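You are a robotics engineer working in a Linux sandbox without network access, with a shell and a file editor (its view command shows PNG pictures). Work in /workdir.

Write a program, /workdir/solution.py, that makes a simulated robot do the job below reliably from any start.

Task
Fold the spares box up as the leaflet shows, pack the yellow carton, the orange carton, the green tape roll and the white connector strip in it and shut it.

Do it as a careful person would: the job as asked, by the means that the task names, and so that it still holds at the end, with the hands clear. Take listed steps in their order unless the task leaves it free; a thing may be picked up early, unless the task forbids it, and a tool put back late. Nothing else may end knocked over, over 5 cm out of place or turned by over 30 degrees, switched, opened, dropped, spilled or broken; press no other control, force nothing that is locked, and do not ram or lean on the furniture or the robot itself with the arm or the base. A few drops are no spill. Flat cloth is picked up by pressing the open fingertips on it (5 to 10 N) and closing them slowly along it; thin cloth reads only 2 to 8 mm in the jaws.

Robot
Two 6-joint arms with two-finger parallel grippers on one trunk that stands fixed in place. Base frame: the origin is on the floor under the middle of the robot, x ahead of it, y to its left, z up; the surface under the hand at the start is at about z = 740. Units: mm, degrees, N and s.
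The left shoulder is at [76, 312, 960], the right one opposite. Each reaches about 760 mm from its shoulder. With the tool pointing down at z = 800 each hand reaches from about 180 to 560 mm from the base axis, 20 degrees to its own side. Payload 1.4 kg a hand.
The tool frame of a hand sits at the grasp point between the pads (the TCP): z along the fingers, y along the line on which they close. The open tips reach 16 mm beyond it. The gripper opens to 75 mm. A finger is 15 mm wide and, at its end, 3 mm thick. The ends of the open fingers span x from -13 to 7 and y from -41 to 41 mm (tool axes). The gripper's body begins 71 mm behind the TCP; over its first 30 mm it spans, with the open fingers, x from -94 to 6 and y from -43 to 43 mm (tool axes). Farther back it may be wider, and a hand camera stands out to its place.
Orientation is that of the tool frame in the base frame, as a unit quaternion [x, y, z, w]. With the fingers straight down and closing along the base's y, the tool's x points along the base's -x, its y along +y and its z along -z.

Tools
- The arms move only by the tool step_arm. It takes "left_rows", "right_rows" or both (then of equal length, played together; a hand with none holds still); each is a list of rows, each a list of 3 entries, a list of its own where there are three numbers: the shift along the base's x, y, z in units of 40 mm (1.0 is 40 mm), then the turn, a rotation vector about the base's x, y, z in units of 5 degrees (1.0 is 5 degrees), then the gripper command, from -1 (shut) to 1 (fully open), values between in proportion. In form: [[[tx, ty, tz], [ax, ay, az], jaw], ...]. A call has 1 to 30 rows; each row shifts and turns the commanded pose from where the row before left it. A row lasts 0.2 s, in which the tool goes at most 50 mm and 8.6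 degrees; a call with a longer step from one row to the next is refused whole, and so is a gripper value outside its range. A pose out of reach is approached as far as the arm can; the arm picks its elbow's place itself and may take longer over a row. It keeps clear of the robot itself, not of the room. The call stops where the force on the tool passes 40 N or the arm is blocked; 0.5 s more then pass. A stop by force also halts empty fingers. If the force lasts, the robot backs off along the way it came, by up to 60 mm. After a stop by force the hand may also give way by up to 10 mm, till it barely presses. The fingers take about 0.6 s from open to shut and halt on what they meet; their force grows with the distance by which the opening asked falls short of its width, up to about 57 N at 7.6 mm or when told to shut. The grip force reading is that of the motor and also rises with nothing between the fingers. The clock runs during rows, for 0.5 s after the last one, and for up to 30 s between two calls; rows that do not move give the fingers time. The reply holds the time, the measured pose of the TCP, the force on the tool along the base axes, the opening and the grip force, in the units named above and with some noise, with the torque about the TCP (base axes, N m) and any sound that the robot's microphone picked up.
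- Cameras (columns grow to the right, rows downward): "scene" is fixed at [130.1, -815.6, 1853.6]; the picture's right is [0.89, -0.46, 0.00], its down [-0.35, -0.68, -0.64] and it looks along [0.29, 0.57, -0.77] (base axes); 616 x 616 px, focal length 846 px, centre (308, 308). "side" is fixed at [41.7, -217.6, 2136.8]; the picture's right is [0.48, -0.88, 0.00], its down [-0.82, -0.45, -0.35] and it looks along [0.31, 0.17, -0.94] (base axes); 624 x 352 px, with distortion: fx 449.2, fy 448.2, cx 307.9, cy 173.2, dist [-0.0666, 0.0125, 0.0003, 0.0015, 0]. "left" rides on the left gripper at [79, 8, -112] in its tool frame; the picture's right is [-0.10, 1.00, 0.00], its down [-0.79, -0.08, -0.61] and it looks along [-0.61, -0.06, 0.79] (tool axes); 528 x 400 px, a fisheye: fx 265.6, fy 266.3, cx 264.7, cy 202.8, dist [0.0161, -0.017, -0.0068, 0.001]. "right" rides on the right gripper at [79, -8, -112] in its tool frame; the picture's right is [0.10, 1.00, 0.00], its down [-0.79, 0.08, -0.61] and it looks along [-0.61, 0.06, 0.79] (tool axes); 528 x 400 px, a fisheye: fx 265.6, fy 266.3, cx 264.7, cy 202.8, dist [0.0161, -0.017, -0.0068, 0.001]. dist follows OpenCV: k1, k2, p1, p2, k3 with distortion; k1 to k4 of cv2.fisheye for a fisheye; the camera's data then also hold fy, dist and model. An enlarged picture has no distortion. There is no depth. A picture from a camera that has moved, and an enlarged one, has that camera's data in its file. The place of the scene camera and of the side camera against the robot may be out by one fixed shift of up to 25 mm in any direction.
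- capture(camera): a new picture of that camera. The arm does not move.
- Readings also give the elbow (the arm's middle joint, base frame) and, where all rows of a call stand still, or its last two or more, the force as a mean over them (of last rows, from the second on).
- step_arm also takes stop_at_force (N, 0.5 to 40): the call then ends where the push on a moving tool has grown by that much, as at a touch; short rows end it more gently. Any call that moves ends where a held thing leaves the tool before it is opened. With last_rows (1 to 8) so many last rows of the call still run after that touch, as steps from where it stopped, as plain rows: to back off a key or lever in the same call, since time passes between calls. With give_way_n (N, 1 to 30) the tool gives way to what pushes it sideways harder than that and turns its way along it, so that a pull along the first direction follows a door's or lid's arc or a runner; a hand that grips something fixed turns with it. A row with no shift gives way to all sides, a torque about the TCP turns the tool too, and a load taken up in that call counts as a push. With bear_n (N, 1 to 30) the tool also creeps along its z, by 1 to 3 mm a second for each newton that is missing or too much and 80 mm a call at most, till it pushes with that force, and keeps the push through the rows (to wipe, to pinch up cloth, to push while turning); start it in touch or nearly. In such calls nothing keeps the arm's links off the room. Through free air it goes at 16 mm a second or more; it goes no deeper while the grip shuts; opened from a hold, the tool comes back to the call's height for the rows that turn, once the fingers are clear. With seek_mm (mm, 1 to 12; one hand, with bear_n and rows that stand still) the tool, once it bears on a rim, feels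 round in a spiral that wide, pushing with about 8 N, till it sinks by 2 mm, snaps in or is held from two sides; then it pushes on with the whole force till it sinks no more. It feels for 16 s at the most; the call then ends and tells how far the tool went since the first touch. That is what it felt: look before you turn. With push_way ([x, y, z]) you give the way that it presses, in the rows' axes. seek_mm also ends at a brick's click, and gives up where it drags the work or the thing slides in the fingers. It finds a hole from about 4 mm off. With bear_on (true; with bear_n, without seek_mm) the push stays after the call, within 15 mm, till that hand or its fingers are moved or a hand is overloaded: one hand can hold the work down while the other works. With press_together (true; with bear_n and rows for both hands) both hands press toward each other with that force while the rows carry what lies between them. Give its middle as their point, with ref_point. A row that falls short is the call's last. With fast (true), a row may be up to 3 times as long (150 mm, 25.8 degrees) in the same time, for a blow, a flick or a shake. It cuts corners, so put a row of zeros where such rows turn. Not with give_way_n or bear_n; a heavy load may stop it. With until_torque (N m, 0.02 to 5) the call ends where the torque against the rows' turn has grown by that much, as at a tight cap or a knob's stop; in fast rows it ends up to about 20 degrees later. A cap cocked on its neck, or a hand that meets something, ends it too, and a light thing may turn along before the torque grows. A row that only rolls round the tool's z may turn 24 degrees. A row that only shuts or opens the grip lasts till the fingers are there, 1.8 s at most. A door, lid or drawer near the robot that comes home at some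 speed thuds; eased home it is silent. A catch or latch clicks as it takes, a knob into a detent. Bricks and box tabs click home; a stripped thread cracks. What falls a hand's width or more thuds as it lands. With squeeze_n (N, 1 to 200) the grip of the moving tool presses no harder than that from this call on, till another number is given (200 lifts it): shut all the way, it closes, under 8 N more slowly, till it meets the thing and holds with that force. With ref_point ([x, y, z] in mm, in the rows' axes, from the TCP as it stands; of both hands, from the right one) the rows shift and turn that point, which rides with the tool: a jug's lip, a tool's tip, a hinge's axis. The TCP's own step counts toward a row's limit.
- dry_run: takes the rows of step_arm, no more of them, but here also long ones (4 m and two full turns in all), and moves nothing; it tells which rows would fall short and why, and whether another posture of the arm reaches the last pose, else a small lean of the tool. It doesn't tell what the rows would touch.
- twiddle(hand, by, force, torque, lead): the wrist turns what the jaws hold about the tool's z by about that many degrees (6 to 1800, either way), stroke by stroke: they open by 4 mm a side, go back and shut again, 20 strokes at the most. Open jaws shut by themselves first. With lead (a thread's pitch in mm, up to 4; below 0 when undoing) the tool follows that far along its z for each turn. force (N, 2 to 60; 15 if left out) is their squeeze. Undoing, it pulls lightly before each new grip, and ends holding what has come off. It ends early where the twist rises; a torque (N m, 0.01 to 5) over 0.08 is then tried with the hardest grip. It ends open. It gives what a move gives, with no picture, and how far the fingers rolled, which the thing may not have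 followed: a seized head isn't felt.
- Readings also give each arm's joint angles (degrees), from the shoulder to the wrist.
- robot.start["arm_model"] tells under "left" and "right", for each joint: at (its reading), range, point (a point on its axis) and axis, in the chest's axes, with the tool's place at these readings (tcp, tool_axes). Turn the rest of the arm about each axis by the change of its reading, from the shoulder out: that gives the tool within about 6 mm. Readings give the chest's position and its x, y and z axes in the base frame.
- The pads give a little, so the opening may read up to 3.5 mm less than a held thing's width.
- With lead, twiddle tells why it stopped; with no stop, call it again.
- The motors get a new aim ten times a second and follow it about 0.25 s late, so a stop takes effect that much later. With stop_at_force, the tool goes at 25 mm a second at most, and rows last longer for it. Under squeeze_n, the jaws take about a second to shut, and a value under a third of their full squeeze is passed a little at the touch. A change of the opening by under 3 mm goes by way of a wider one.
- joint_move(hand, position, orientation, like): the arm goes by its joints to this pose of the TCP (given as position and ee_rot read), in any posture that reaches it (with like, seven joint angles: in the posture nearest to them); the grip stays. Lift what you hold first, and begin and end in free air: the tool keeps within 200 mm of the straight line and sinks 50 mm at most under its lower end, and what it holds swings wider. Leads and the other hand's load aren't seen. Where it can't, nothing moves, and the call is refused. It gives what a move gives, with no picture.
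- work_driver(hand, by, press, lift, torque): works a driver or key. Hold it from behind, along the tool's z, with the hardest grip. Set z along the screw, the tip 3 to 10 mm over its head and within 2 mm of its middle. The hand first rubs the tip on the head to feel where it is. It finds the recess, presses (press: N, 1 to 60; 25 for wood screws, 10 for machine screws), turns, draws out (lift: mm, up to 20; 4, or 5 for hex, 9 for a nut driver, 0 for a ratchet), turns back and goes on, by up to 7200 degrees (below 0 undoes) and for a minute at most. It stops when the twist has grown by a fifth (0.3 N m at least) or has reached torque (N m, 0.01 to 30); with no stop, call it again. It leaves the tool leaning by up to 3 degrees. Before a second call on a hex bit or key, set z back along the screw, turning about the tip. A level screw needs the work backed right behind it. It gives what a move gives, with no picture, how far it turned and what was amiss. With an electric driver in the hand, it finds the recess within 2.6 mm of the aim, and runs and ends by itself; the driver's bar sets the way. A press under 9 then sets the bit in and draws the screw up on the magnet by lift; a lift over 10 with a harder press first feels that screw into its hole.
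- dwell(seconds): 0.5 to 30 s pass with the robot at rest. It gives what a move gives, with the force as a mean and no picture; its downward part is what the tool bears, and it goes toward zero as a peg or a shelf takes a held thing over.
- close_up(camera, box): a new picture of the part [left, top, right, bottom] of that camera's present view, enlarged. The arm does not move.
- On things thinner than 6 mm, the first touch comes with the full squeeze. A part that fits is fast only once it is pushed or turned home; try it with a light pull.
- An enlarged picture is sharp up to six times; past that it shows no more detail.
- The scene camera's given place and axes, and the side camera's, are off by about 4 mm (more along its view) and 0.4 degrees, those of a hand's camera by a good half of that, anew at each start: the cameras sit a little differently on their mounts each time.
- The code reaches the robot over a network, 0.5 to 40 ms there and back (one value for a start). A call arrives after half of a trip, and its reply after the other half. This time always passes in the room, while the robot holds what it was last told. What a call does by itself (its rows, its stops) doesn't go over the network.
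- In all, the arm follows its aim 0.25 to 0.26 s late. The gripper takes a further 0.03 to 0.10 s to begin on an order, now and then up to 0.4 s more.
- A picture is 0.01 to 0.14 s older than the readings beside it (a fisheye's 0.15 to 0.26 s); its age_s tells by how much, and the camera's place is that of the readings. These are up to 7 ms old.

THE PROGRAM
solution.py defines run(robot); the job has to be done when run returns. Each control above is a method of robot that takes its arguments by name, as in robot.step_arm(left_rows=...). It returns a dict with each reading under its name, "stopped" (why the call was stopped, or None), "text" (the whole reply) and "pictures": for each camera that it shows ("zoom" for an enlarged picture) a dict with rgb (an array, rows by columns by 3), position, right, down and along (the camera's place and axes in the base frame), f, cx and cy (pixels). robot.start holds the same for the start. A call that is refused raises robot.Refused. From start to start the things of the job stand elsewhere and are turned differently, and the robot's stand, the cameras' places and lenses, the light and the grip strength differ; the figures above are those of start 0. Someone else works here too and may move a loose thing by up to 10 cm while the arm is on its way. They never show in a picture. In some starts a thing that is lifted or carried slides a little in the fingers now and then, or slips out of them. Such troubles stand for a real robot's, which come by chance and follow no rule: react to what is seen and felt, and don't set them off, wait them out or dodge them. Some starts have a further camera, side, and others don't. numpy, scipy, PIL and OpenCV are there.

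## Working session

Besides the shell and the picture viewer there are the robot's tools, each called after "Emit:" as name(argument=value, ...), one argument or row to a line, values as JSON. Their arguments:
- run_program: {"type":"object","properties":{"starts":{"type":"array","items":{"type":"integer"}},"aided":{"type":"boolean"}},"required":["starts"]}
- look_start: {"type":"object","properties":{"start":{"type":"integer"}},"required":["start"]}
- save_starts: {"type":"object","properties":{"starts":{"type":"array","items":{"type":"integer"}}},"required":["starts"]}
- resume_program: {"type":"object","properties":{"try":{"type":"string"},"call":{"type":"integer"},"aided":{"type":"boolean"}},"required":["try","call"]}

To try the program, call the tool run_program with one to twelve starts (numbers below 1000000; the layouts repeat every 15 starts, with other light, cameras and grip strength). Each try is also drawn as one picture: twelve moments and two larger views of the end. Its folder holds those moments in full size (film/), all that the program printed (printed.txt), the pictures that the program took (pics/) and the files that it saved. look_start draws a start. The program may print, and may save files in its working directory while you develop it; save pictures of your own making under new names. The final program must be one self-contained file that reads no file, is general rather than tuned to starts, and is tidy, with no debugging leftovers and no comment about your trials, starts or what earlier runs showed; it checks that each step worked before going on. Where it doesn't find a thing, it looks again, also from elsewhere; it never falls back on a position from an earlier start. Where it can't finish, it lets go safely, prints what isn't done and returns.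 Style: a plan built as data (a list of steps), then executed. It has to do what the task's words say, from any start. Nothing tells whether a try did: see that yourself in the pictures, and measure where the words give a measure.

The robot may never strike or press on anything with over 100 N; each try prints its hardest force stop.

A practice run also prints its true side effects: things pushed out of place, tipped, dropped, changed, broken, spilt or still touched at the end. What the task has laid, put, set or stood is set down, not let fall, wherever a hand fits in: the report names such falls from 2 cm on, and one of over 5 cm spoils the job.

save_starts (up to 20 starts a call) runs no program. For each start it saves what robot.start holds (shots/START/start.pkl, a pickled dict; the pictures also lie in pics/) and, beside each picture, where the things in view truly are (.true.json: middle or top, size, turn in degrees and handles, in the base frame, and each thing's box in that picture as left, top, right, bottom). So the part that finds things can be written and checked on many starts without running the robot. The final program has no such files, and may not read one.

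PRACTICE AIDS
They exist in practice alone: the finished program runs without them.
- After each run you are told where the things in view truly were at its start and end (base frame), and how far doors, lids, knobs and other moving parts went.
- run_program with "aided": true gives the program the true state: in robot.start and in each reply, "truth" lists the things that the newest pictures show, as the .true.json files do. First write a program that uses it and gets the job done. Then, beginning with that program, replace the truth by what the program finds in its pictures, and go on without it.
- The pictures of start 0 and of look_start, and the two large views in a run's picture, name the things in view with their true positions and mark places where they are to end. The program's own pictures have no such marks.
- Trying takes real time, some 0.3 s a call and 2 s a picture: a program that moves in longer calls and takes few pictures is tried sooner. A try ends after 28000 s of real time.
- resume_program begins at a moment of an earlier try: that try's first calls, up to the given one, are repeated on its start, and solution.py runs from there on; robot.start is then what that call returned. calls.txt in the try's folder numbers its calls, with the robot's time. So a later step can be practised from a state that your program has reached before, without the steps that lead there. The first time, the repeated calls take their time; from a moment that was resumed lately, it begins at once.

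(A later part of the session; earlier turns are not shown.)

View /workdir/dev/a.png

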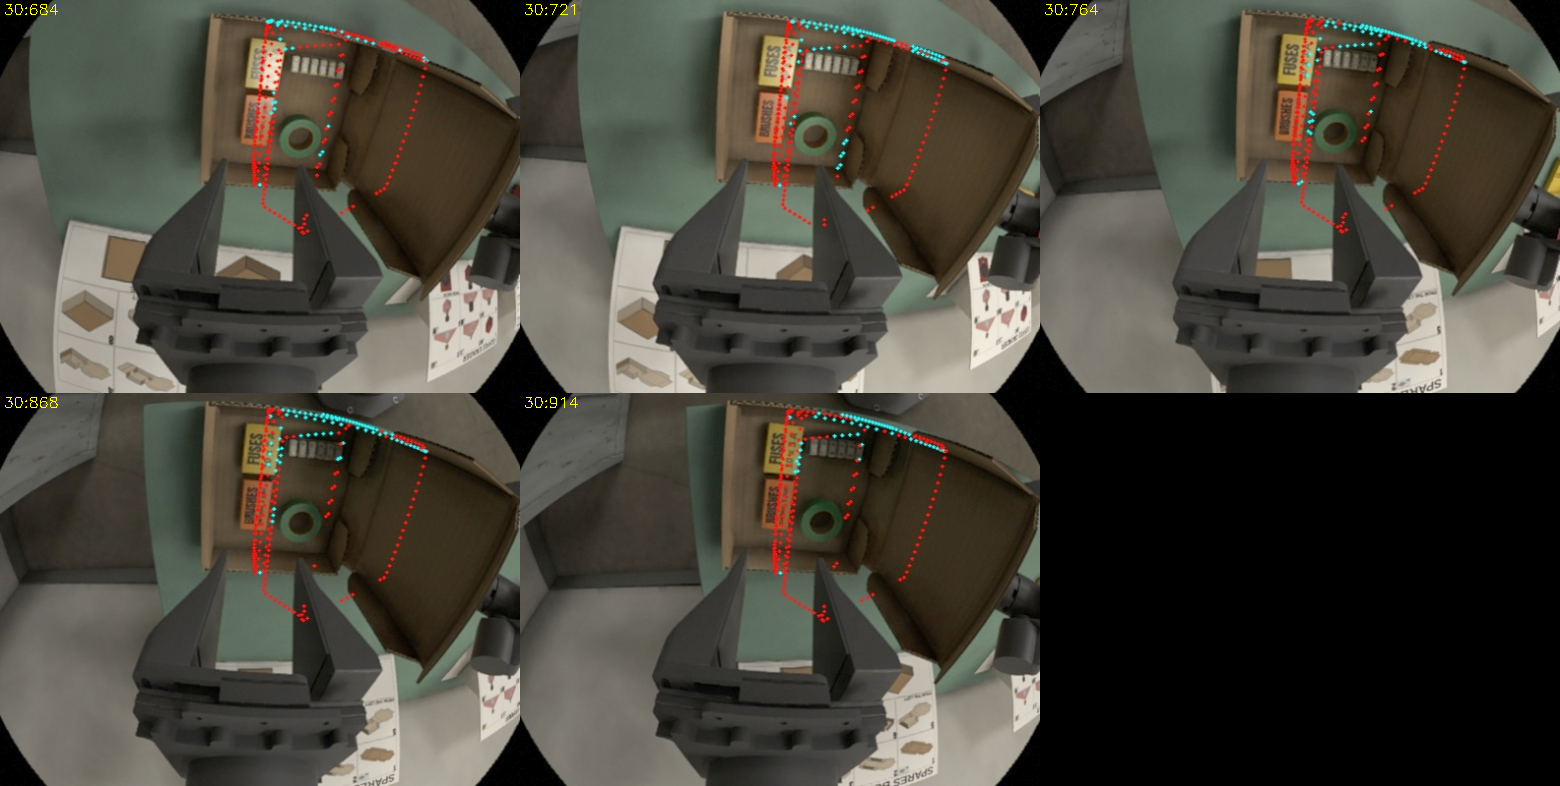

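```bash
cd /workdir; ls; ls src dev; wc -l src/*; cat dev/all.sh; cat dev/sol.sh; cat dev/build.py; cat solution.py
```

```text
dev
pics
runs
shots
solution.py
src
start0
dev:
D.pkl
__pycache__
a.png
all.sh
b.png
build.py
col.py
ed.py
ex.py
exp_fold.py
exp_l.py
exp_p1.py
exp_pinch.py
fm.py
g.py
id.py
id2.py
kin.py
kin0.py
main.py
maps.py
mock.py
mockall.sh
mot.py
ov.png
ov.py
p
pics.py
reachmap.py
rect.py
sheet.py
sol.sh
sp.py
st.py
t.py
t2.py
top.py
tr.py
vis.py
vt.py
wrap.py

src:
10_base.py
20_arm.py
30_blank.py
40_vision.py
45_table.py
50_motion.py
60_cell.py
70_folds.py
75_pack.py
80_steps.py
    81 src/10_base.py
    99 src/20_arm.py
   123 src/30_blank.py
   357 src/40_vision.py
   128 src/45_table.py
   253 src/50_motion.py
   394 src/60_cell.py
   404 src/70_folds.py
   193 src/75_pack.py
    77 src/80_steps.py
  2109 total
#!/bin/bash
# all.sh ["go-args"] ["extra line"]: quiet run with real recovery
cat > /workdir/solution.py <<E2
import sys
sys.path.insert(0,'/workdir/dev')
from wrap import *
def run(robot):
  ${2:-pass}
  quiet(robot$1)
E2
python3 /workdir/dev/build.py
#!/bin/bash
# sol.sh "go-args" ["extra line"]
cat > /workdir/solution.py <<E2
import sys
sys.path.insert(0,'/workdir/dev')
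from wrap import *
def run(robot):
  ${2:-STOP.append(1)}
  go(robot$1)
E2
python3 /workdir/dev/build.py
import glob
def build():
    s=''.join(open(f).read() for f in sorted(glob.glob('/workdir/src/*.py'))).rstrip()+'\n'
    open('/workdir/dev/main.py','w').write(s); return s
if __name__=='__main__': print(len(build().split('\n')),'lines')
import sys
sys.path.insert(0,'/workdir/dev')
from wrap import *
def run(robot):
  pass
  quiet(robot)
```

```bash
cd /workdir; cat src/80_steps*
```

```text
# ---------------------------------------------------------------- the steps

def fold(cell, names, least, ways_for):
    """Work on the panels until each is seen to stay at its least angle or more."""
    for done in itertools.count():
        due = [name for name, angle in zip(names, np.resize(least, len(names))) if cell.belief.bend(name) < angle]
        if not due:
            return
        if done == 5 * len(names):
            raise Failed(f'the {due[0]} does not stay folded')
        while not cell.perform([way for name in due for way in ways_for(cell.belief, name)]):
            put_aside(cell)


def pack(cell):
    """Set the spares down in the box, first bringing nearer those that no hand can take there."""
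    cell.park()
    search_table(cell)
    for _ in range(5 * len(SPARES)):
        if not cell.loose:
            return
        if move := best_carry(cell, cell.loose, places_in_box) or best_carry(cell, cell.loose, places_between_hands):
            carry(cell, *move)
        elif not cell.slide_box(lambda box: any(any(open_grips(cell, name, box, 8)) for name in cell.loose)):
            raise Failed(f'no hand can take the {next(iter(cell.loose))}')
    raise Failed('the spares do not stay in the hand')


def recover(cell):
    """Let go of everything and take both hands away."""
    for hand in sorted(SIDE, key=lambda hand: hand == cell.holder):
        with contextlib.suppress(Failed):
            cell.arms[hand].withdraw()
    cell.holder = None


Step = namedtuple('Step', 'task action arguments', defaults=((),))
PLAN = [
    Step('find the blank and the spares', Cell.survey),
    Step('fold both sides up', fold, (SIDES, 79, functools.partial(raise_ways, fold=150))),
    Step('turn the four ears in', fold, (EARS, (68, 68, 82, 82), ear_ways)),
    Step('lift the edge of the inner wall', fold, (['inner wall'], 17, functools.partial(raise_ways, fold=48))),
    Step('raise the front wall', fold, (['front wall'], 35, front_wall_ways)),
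    Step('bend the wall top over', fold, (['inner wall'], 46, wall_top_ways)),
    Step('roll the inner wall in until its tabs hold', fold, (['front wall'], 84, inner_wall_ways)),
    Step('fold the lid wings up', fold, (WINGS, 84, wing_ways)),
    Step('fold the lid flap up', fold, (['lid flap'], 52, functools.partial(raise_ways, fold=105))),
    Step('pack the four spares', pack),
    Step('raise the back wall and the lid', fold, (['lid'], 18, back_wall_ways)),
    Step('shut the lid with its wings and its flap inside', fold, (['lid'], 174, lid_ways)),
    Step('take the hands away', Cell.park),
]


def attempt(cell, step, tries=5):
    """Do a step, starting anew after a mishap. Gives what went wrong if it stays undone."""
    for again in range(tries):
        try:
            if again and cell.table:
                cell.reassess()
            return step.action(cell, *step.arguments)
        except (Failed, cell.robot.Refused) as mishap:
            reason = str(mishap)
            recover(cell)
    return reason


def run(robot):
    cell = Cell(robot)
    for number, step in enumerate(PLAN):
        reason = attempt(cell, step)
        if reason:
            print(f'Stopped because {reason}. Not done:', '; '.join(left.task for left in PLAN[number:]))
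            return
    print('The box is folded, packed and shut.')
```

```bash
cd /workdir; cat src/70_folds*
```

```text
# ---------------------------------------------------------------- ways to fold

SIDES = ['left side', 'right side']
EARS = ['left front ear', 'right front ear', 'left back ear', 'right back ear']
WINGS = ['left lid wing', 'right lid wing']
FRONT = ['front wall', 'wall top', 'inner wall', *EARS[:2]]
LID = ['back wall', 'lid', 'lid flap', *WINGS]
SIZE = {'left side': 48, 'right side': 48, 'left lid wing': 40.5, 'right lid wing': 40.5,
        'lid flap': 39, 'inner wall': 45.3, 'front wall': 56}
PRESS = 19
CREEP = 12  # seconds for which a fold is held so that it sets


def springs_back_to(angle):
    return 0.62 * angle - 4


class Site:
    """Frame on the table under a crease: x outward across it, y along it, z up."""

    def __init__(self, name, facing, along=0, lean=0):
        panel = PANELS[name]
        self.axes = rz(atan(*panel.outward[::-1]))
        self.origin = np.array([*panel.crease, 0]) + self.axes[:, 1] * along
        self.facing, self.lean = facing, lean

    def pose(self, out, up, tilt, gap, shift=0, press=0, at=0):
        """The hand with its jaws across the crease and its top leaning outward by tilt.

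        The point (out, up) lies on the line of the fingertips, shift outward of their middle;
        the hand presses down on the point of that line that lies at outward of their middle.
        """
        rot = self.axes @ ry(tilt) @ rx(self.lean) @ rz(-90 * self.facing) @ DOWN
        tip = self.origin + self.axes @ [out, 0, up] - rot[:, 1] * self.facing * shift
        return Pose(tip, rot, gap, -press * UP, np.array([0, at * self.facing, 0.0]))

    def pinning(self, pin, roll, gap, press=PRESS, up=2):
        """The inner fingertip stands so far inside the crease and the hand rolls inward on it."""
        return self.pose(-pin, up, -roll, gap, -gap / 2, press, -gap / 2)

    def swung(self, pose, angle):
        """The pose folded up about the crease."""
        rot, pivot = turn(-self.axes[:, 1] * angle), self.origin + UP * CARD / 2
        return pose._replace(tip=pivot + rot @ (pose.tip - pivot), rot=rot @ pose.rot)


def lift_edge(site, size, angle, roll):
    """Pinch a low panel between its edge and its crease and roll it up.

    The outer fingertip stays on the table until the inner one has slid to the crease.
    """
    span = size * cos(angle)

    def beyond(out, up, tilt, gap=JAW_OPEN, press=0):
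        return site.pose(span + out, up, tilt, gap, gap / 2, press)

    clear = 5 + angle / 10
    gaps = np.arange(span + 3, JAW_OPEN - 2.5, 3.2)[::-1]
    slide = [beyond(np.interp(gap, (62 - angle / 2, JAW_OPEN), (-4, clear)), -1, atan(CARD, gap),
                    gap, 13) for gap in gaps]
    pinch = [beyond(-4, -1, tilt, span + 1, press) for tilt, press in ((3, 15), (2, 17), (0.5, PRESS))]
    pinch += [site.pinning(0, part, span - 2, PRESS * min(1, 1.4 - part / 80))
              for part in (2, 5, 8, *range(12, roll, 5), roll)]
    pinch = [pose._replace(gap=span - 12) for pose in pinch]
    opening = [site.pinning(0, min(roll, part), gap, 6) for part, gap in
               zip(np.linspace(roll, 36, 5), np.linspace(span - 2, size + 14, 5))]
    return [Leg([beyond(clear, 16 + size * sin(angle), 4), beyond(clear, 4, 4)], {}, SETTLE),
            Leg([beyond(clear, -1, 3.5), beyond(clear, -1, 2.5, press=13)] + slide,
                {'speed': 12, **FULL}),
            *(Leg(pinch[part], {'squeeze_n': 16}) for part in np.s_[:3, 3:5, 5:7, 7:9]),
            Leg(pinch[9:], {'squeeze_n': 16}, CREEP / 2),
            Leg(opening + [site.pinning(1, min(roll, 36), size + 14, 0, 8), site.pinning(22, min(roll, 36) * 0.8, size + 14, 0, 45)])]


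def face_grip(site, size, angle, tilt):
    """Legs that take a raised panel flat between the pads, and the poses of that grip."""
    depth = min((size * sin(angle) - 2 - 13 * sin(abs(site.lean))) / cos(tilt), size - 15)
    skew = depth * cos(angle + tilt) / sin(angle + tilt)
    clear = np.interp(angle, (15, 60), (5, 18))

    def at(fold, lean, gap, deeper=0, shift=0, press=0):
        return site.pose(size * cos(fold) - (depth + deeper) * sin(lean),
                         size * sin(fold) + CARD / 2 - (depth + deeper) * cos(lean),
                         lean, gap, shift, press)

    def gripping(fold, gap=0, press=0, drawn=False):
        return at(fold, 90 - fold, gap, -depth - 14 if drawn else 0, 0, press)

    wide = skew + clear + 18
    shut = [at(angle, tilt, gap, 1, max(skew / 2, gap / 2 - clear * gap / wide))
            for gap in [*np.linspace(wide, 0, 6), 0, 0]]
    return [Leg([at(angle, tilt, wide, deeper, wide / 2 - clear) for deeper in (-depth - 16, -depth - 6)],
                {}, SETTLE),
            Leg(shut + [gripping(90 - tilt)], {'speed': 40, **FULL})], gripping


def bend_over(site, size, angle, tilt, roll):
    """Grip a raised panel and bend it past upright."""
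    legs, gripping = face_grip(site, size, angle, tilt)
    rest = max(angle, springs_back_to(90 + roll)) + 8
    return legs + [
        Leg([gripping(fold, press=5) for fold in np.linspace(90 - tilt, 90 + roll, 10)[1:]],
            {'speed': 40}, CREEP),
        Leg([gripping(fold, press=2) for fold in np.linspace(90 + roll, rest, 6)]
            + [gripping(rest, gap) for gap in (5, 10, 20, 40)] + [gripping(rest, 40, drawn=True)])]


def press_over(site, size, angle, fold, slope):
    """Lay a steep panel over with a face of the shut fingers that flattens to the slope on the way.

    At first the face slides up along the panel's edge, so that friction helps to raise it.
    """
    upright, corner = (np.interp(abs(site.facing), (1, 1.5, 2), values) for values in ((82, 53, 45), (3, 8, 10)))
    rest = springs_back_to(fold) + 12

    def at(bend, beside=0, above=0):
        face = np.interp(bend, (105, 140), (60, slope))
        slant, reach = min(face, 180 - bend), np.interp(bend, (50, 100), (27, 15))
        return site.pose(size * cos(bend) + reach * cos(slant) + corner + beside,
                         size * sin(bend) - reach * sin(slant) + CARD + above, face - upright, 0)

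    def pushing(bend):
        way = site.axes @ [-sin(min(bend, 147)), 0, cos(min(bend, 147))]
        return at(bend)._replace(force=way * np.interp(bend, (min(angle, 85), 100, 130), (0, 3.5, 6)))

    return [Leg([at(angle, 8, above) for above in (45, 12)], {'speed': 70}, SETTLE),
            Leg([at(angle, 8)] + [pushing(bend) for bend in np.linspace(angle, fold, 12)],
                {'speed': 30, **FULL}, CREEP),
            Leg([at(*values) for values in np.linspace((fold, 0, 0), (rest, 0, 8), 5)] + [at(rest, 5, 40)],
                {'speed': 60})]


def raise_ways(belief, name, fold):
    """Ways to bring a side, wing, flap or wall further toward the given fold."""
    size, angle, ways = SIZE[name], belief.angle(name), []
    spread = 18 if 'wing' in name or 'wall' in name else 45
    carried = [other for other in PANELS if _hangs_on(other, name)]

    def offer(reached, cost, legs, held=False):
        if springs_back_to(reached) > angle + 4 or reached >= fold:
            ways.append(Way(3 * min(reached, fold) - cost - abs(along) / 10, legs, carried,
                            {name: springs_back_to(reached)}, held=held))

    for facing, along in itertools.product((1, -1), (0, spread, -spread)):
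        for roll in (26, 32, 40, 48, 56) if angle < 45 else ():
            offer(angle + roll, 0, lift_edge(Site(name, facing, along), size, max(angle, 0), roll))
        tilts = {min(limit, max(0, slope - angle)) for slope in (52, 65, 85) for limit in (8, 50)}
        rolls = {min(roll, fold - 90) for roll in (5, 25, 45, 62)}
        for lean in (0, 22, -22) if fold > 90 else ():
            site = Site(name, facing, along, lean)
            for tilt, roll in itertools.product(tilts, rolls):
                if angle < 50 and angle + tilt > 51 and size * sin(angle) > 8 + abs(lean) / 3:
                    offer(90 + roll, (abs(lean) - tilt) / 2, bend_over(site, size, angle, tilt, roll))
    for facing, along, lean, slope in itertools.product((2, 1.5, -1.5, 1, -1), (0, spread, -spread), (0, 22, -22),
                                                        (30, 42) if angle > 46 else ()):
        site = Site(name, facing, along, lean)
        offer(fold, abs(lean) + slope - 30, press_over(site, size, angle, fold, slope), True)
    return ways


def wing_ways(belief, name):
    """A wing should end upright, so it is pressed right down only if a gentler fold was too little."""
    return raise_ways(belief, name, 142 if belief.angle(name) < 71 else 156)


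def ear_ways(belief, name):
    """Ways to take an ear between the pads and turn it about its crease."""
    panel, ways = PANELS[name], []
    side, angle = panel.parent, belief.angle(name)
    upward = np.array([np.sign(panel.crease[0]), 0, 0])
    outward = np.array([*panel.outward, 0.0])

    def at(fold, lean, gap, height=24, skew=0):
        angles = belief.angles
        angles[[NUMBER[side], NUMBER[name]]] = lean, fold
        rots, shifts = panel_frames((0, 0, 0), angles)
        rot, shift = rots[NUMBER[name]], shifts[NUMBER[name]] - TABLE * UP
        point = (np.array([PANELS[side].crease[0], panel.crease[1], 0]) + upward * height
                 + outward * (35 + 8 * facing))
        axes = np.array([outward * facing, np.cross(outward * facing, upward), -upward]).T
        return Pose(rot @ point + shift, rot @ turn(crease_axis(panel) * skew) @ axes, gap)

    for facing, skew, lean, top in itertools.product((1, -1), (0, 25), (82, 92), (135, 148)[:1 + ('back' in name)]):
        first, rest = angle + skew, springs_back_to(top)
        shut = [at(angle + skew * part, lean, 40 * (1 - part), 24, skew * (1 - part))
                for part in (0.25, 0.5, 0.75, 1, 1, 1)]
        if rest > angle + 8:
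            ways.append(Way(2 * (top - 135) - skew / 5 - lean / 2, [
                Leg([at(angle, lean, 40, height, skew) for height in (62, 24)], {'speed': 60}),
                Leg(shut + [at(fold, 88, 0) for fold in np.linspace(first, (first + top) / 2, 6)], FULL),
                Leg([at(fold, 88, 0) for fold in np.linspace((first + top) / 2, top + 4, 6)], {}, CREEP),
                Leg([at(fold, 88, 0) for fold in np.linspace(top, rest + 12, 5)]
                    + [at(rest + 5, 86, gap) for gap in (8, 16, 30, 40)] + [at(rest + 5, lean, 40, 66)])],
                [name, side], {name: rest}, {side: belief.angle(side)}, True))
    return ways


def front_wall_ways(belief, name):
    """Ways to grip the inner wall and swing the front wall up by it."""
    start, angle, ways = belief.angle(name), belief.bend('inner wall'), []
    for facing, tilt, bend in itertools.product((1, -1), (50, 40, 30), (40, 25, 10)):
        wall = Site(name, facing)
        legs, gripping = face_grip(Site('inner wall', facing), SIZE['inner wall'], angle, tilt)
        legs = [leg._replace(poses=[wall.swung(pose, start) for pose in leg.poses]) for leg in legs]
        ways.append(Way(tilt + bend / 2, legs + [
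            Leg([wall.swung(gripping(inner)._replace(force=-3 * wall.axes[:, 0] - UP), fold)
                 for fold, inner in np.linspace((start, 90 - tilt), (92, bend), 12)], {'most': 8}, CREEP),
            Leg([wall.swung(gripping(inner), fold) for fold, inner in np.linspace((92, bend), (58, 32), 5)]
                + [wall.swung(gripping(32, *values), 58) for values in ((5,), (15,), (40,), (40, 0, True))])],
            FRONT, {name: 52, 'inner wall': 30}, held=True))
    return ways


def wall_top_ways(belief, name):
    """Ways to break the wall top's first crease while the pads hold its second one flat."""
    wall, ways = belief.angle('front wall'), []
    for facing, roll in itertools.product((1, -1), (55, 48, 40)):
        site = Site('front wall', facing, 18 * facing)

        def at(fold, roll, gap, shift=0, radius=46, above=0, press=0):
            return site.pose(radius * cos(fold) - above * sin(roll),
                             radius * sin(fold) + CARD / 2 + above * cos(roll), -roll, gap, shift, press)

        grip = [at(wall + (78 - wall) * part, -12, 50 * (1 - part), -14 * (1 - part))
                for part in (0, 0.2, 0.4, 0.6, 0.8, 1, 1, 1)]
        bend = [at(fold, part, 0, 0, 47.5, press=3)
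                for fold, part in zip(np.linspace(78, 60, 10), np.linspace(-12, roll, 10))]
        back = [at(60, part, 0, 0, 48) for part in np.linspace(roll, 24, 4)]
        ways.append(Way(roll, [
            Leg([at(wall, -5, 50, -14, above=72), at(wall, -5, 50, -14, above=62)], {}, SETTLE),
            Leg(grip, {'speed': 50, **FULL}),
            Leg(bend[:5], {'most': 14}),
            Leg(bend[5:], {'most': 14}, CREEP),
            Leg(back + [at(60, 24, gap, 0, 48, above) for gap, above in ((6, 0), (16, 3), (40, 12), (40, 66))])],
            FRONT, {name: 24}, {'front wall': wall, 'wall top': 37}, True))
    return ways


def inner_wall_ways(belief, name):
    """Ways to press the inner wall down over the ears, pinch it upright and push its tabs home.

    The pinch leans inward, which lifts the tabs as they slide over the base. For the last push
    the hand leans along the wall, so that the edge of its body bears on the wall top.
    """
    wall, start, ways = belief.angle(name), belief.bend('inner wall'), []
    for facing, lean in itertools.product((1, -1), (8, 18, 0)):
        site = Site(name, facing, 55 * facing)

        def at(out, up, gap=68, press=0, tilt=lean):
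            return site.pose(out, up, tilt, gap, -gap / 2, press, -gap / 2)

        def on_face(fold, bend, above=0):
            out, up = (48.5 * f(fold) + 7 * f(fold + 0.7 * bend) + 36 * f(fold + bend)
                       + (CARD / 2 + above) * f(fold + bend - 90) for f in (cos, sin))
            return at(out, up + CARD / 2)

        def astride(aside, up, press, gap=4):
            pose = Site(name, facing, 55 * facing, aside * facing).pose(-3.5, up, 0, gap, 0, press)
            return pose._replace(lever=PALM)

        push = [on_face(*angles) for angles in np.linspace((wall, start), (72, start + 8), 4)]
        over = [at(*values) for values in ((-23, 74, 68, 0), (-28, 68, 68, 1), (-31, 62, 68, 1), (-33, 56, 68, 2),
                                           (-34, 50, 68, 2), (-34, 44, 62, 3), (-33, 38, 54, 3), (-32, 32, 44, 3),
                                           (-29, 26, 34, 3))]
        ways.append(Way(-abs(lean - 8), [
            Leg([on_face(wall, start, above) for above in (40, 12)], {'speed': 60}, SETTLE),
            Leg(push + [pose for pose in over if pose.tip[2] < push[-1].tip[2]],
                {'speed': 40, 'most': 8, **FULL}, within=14),
            Leg([at(-27, 20, 33, 3, -4), at(-23, 14, 32, 3, -13)]),
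            Leg([at(out, 13, gap, 5, -13) for out, gap in ((-18, 24), (-13, 16), (-8, 8), (-8, 4), (-8, 4))],
                {'squeeze_n': 40}),
            Leg([astride(0, 12, 2)], {'squeeze_n': 9}),
            Leg([astride(15, 10, 0), astride(26, 13, 8), astride(26, 13, 17)]),
            Leg([astride(26, 13, 22), astride(26, 13, 22, 13)], {'jolts': 2}, 4),
            Leg([astride(20, 13, 0, 13), site.pose(-3.5, 25, 0, 40), site.pose(-3.5, 70, 0, 40)], FULL)],
            FRONT + SIDES + ['base'], {name: 89.5, 'inner wall': 92},
            {'wall top': 87, **dict.fromkeys(SIDES + EARS[:2], 89)}, True))
    return ways


def wall_grips():
    """Pairs of legs with which the helping hand takes hold of a finished wall and leaves it."""
    for facing, side in itertools.product((1, -1), (1, -1)):
        for site, out in ((Site('front wall', facing, 40 * side), -3.5),
                          (Site('right side' if side > 0 else 'left side', facing, -25 * side, 22 * side), 0)):
            def leg(*values):
                poses = [site.pose(out, 29, 0, gap, 0, press) for _, gap, press in values]
                return Leg([drawn_back(pose, drawn) for pose, (drawn, _, _) in zip(poses, values)],
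                           {'speed': 60, **FULL}, 0, True)

            yield (leg((55, 34, 0), (0, 34, 0), (0, 18, 0), *[(0, 0, 0)] * 3, (0, 0, 6)),
                   leg((0, 0, 0), (0, 18, 0), (0, 34, 0), (55, 34, 0)))


def back_wall_ways(belief, name):
    """Ways to swing the lid up by a wing, so that its creases are broken and it stays off the table."""
    start, ways = (belief.angle('back wall'), belief.angle(name)), []
    for side, facing, lean, lift in itertools.product((1, -1), (1, -1), (48, 36, 12), (72, 62, 55)):
        if facing != side and lean > 12:
            continue
        angle, wing = belief.angle(WINGS[side > 0]), Site(WINGS[side > 0], facing, -10 * side, -lean * side)

        def at(fold, bend, gap=0, drawn=0):
            pose = drawn_back(wing.pose(18 * cos(angle), 18 * sin(angle) + CARD / 2, 90 - angle, gap), drawn)
            return Site('back wall', 1).swung(Site('lid', 1).swung(pose, bend), fold)

        bent, rest = (lift - 26, 28), (springs_back_to(lift) - 12, 12)
        legs = [Leg([at(*start, 30, drawn) for drawn in (75, 55)], {}, SETTLE),
                Leg([at(*start, gap) for gap in (30, 20, 10, 0, 0, 0)], {'speed': 60, **FULL}),
                Leg([at(*angles) for angles in np.linspace(start, (lift, 0), 7)], {'most': 5}, CREEP),
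                Leg([at(*angles) for angles in np.linspace((lift, 0), bent, 4)], {'most': 5}, CREEP / 2),
                Leg([at(*angles) for angles in np.linspace(bent, rest, 4)]
                    + [at(*rest, gap) for gap in (6, 18, 30)] + [at(*rest, 30, 70)], {'speed': 70})]
        ways += [Way(lift - lean / 5, [grip, *legs, leave], LID + FRONT + SIDES, {'back wall': 18, name: 8})
                 for grip, leave in wall_grips()]
    return ways


def lid_ways(belief, name):
    """Ways to push the lid over from behind while the helping hand holds the box and tucks the flap.

    The push begins at the lid's crease and only ever slides away from it, so that the back wall
    is upright when the wings go in. The lower finger backs that wall up, also against the tuck.
    """
    wall, lid, ways = belief.angle('back wall'), belief.angle(name), []
    for facing, front_facing, tilt in itertools.product((1, -1), (1, -1), (54, 47, 40)):
        hinge, front = Site('back wall', facing), Site('front wall', front_facing)

        def at(fold, bend, reach, gap=0, above=0, press=0):
            above += (153 - reach) * math.tan(np.clip(98 - tilt - fold - bend, 0, 50) * RAD)
            out, up = (48.2 * f(fold) + reach * f(fold + bend) + (2 + above) * f(fold + bend - 90)
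                       for f in (cos, sin))
            return hinge.pose(out, max(up + CARD / 2, 6), tilt, gap, -gap / 2, press, -gap / 2)

        def run(first, last, count):
            return [at(*values) for values in np.linspace(first, last, count)]

        def astride(fold, bend, above=0, press=0):
            gap = np.interp(bend, (30, 52, 62, 80), (13 / cos(tilt), 26 / cos(tilt), 74, 42 / sin(tilt)))
            return at(fold, bend, (gap * cos(tilt) - 4) / sin(bend), gap, above, press)

        def on_top(out, up, lean=32, gap=0, press=0):
            return front.pose(out, up, lean, gap, 0, press)

        def tuck(rise, flap, beyond=0):
            return front.pose(153.3 * cos(rise) + 26 * cos(flap - rise) - 161.6 - beyond,
                              153.3 * sin(rise) - 26 * sin(flap - rise) + 49.6, 44 - rise, 40, 20, 0, 20)

        leaning, bend = np.multiply((0.56, 0.44), 123 - tilt), np.clip(lid + 4, 30, 56)
        lifting = run((wall, lid, 125), (*leaning, 115), 5) if wall + lid < 108 - tilt else []
        under = at(wall, lid, 125, above=10) if lifting else at(*leaning, 18, above=8)
        raising = [Leg(lifting + [at(*leaning, 18)], {'speed': 70}),
                   Leg(run((*leaning, 18), (92, 28, 18), 6), {'speed': 30, 'most': 5}, CREEP)]
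        if wall > 38:
            under, raising = astride(wall, bend, 12), []
        ways.append(Way(tilt / 2, [
            Leg([on_top(-3.5, 100), on_top(-3.5, 60)], {}, SETTLE, True),
            Leg([on_top(-3.5, 53), on_top(-3.5, 52, press=12)], {'speed': 15}, 0, True),
            Leg([under._replace(tip=under.tip + step) for step in ((0, 50, 80), (0, 50, 0), 0)]),
            *raising,
            Leg([astride(max(wall, 48), bend, 6)], {'speed': 60}),
            Leg([astride(fold, bend) for fold in (60, 72, 84, 92, 92)], {'speed': 30, 'most': 5}),
            Leg([astride(91, angle) for angle in np.linspace(bend, 62, 7)], {'speed': 25, 'most': 6}, within=16),
            Leg([astride(90, 62, press=1.5)]),
            Leg([on_top(-3.5, 52), on_top(-3.5, 62), on_top(50, 75), on_top(60, 130, 20, 40),
                 on_top(20, 165, 5, 40)], {}, 0, True, {'back wall': 89, 'lid': 60}),
            Leg([tuck(40, 50), tuck(33, 50)], {'speed': 50}, SETTLE, True),
            Leg([tuck(28, 62), tuck(27, 80)], {'speed': 30}, 0, True),
            Leg([astride(94, 62)]),
            Leg([tuck(*values) for values in ((27, 96, 3), (26, 112, 7), (24, 122, 10), (20, 122, 10),
                                              (15, 122, 10), (10, 116, 8))], {'speed': 30, 'most': 5}, 0, True),
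            Leg([astride(90, 81), astride(90, 82, press=4)], {'speed': 40}),
            Leg([tuck(12, 60), on_top(-5, 90, 25, 40), on_top(-18, 90, -3, 22)], {'speed': 50}, 0, True),
            Leg([on_top(-18, 52, -3, 22), on_top(-18, 51, -3, 22, 7)], {'speed': 25}, 2 * CREEP, True),
            Leg([astride(90, 88), drawn_back(astride(90, 88), 70)], {'speed': 40}),
            Leg([on_top(-18, 52, -3, 22), on_top(-18, 110, -3, 22)], {'speed': 40}, 0, True)],
            LID + FRONT, {'back wall': 88, name: 93}, {'lid flap': 85, **dict.fromkeys(WINGS + EARS[2:], 90)}))
    return ways


def slide_ways(belief, goal):
    """Ways to slide the box to a place by a standing side."""
    start, ways = belief.place, []
    step = np.r_[(rz(-start[2]) @ (goal - start))[:2], goal[2] - start[2]]

    def along_the_way(pose, part=1.0):
        pose = placed(pose, step * part)
        return pose._replace(tip=pose.tip - TABLE * UP)

    for name, facing, along in itertools.product(('left side', 'right side'), (1, -1), (0, 35, -35)):
        angle, site = belief.angle(name), Site(name, facing, along)
        for lean in (max(angle, 75), 90) if angle > 55 else ():
            def at(radius, gap):
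                return site.pose(radius * cos(lean), radius * sin(lean) + 1.4, 90 - lean, gap)
            ways.append(Way(20 - abs(along) / 10 - abs(lean - angle) / 3, [
                Leg([at(64, 44), at(24, 44)], {'speed': 60}),
                Leg([at(24, gap) for gap in (30, 20, 10, 0, 0, 0)]
                    + [along_the_way(at(25, 0), part) for part in np.linspace(0, 1, 8)],
                    {'speed': 70, 'spin': 20, **FULL}),
                Leg([along_the_way(at(*values)) for values in ((25, 10), (25, 44), (64, 44))])],
                [name], moves={name: angle}))
    return ways
```

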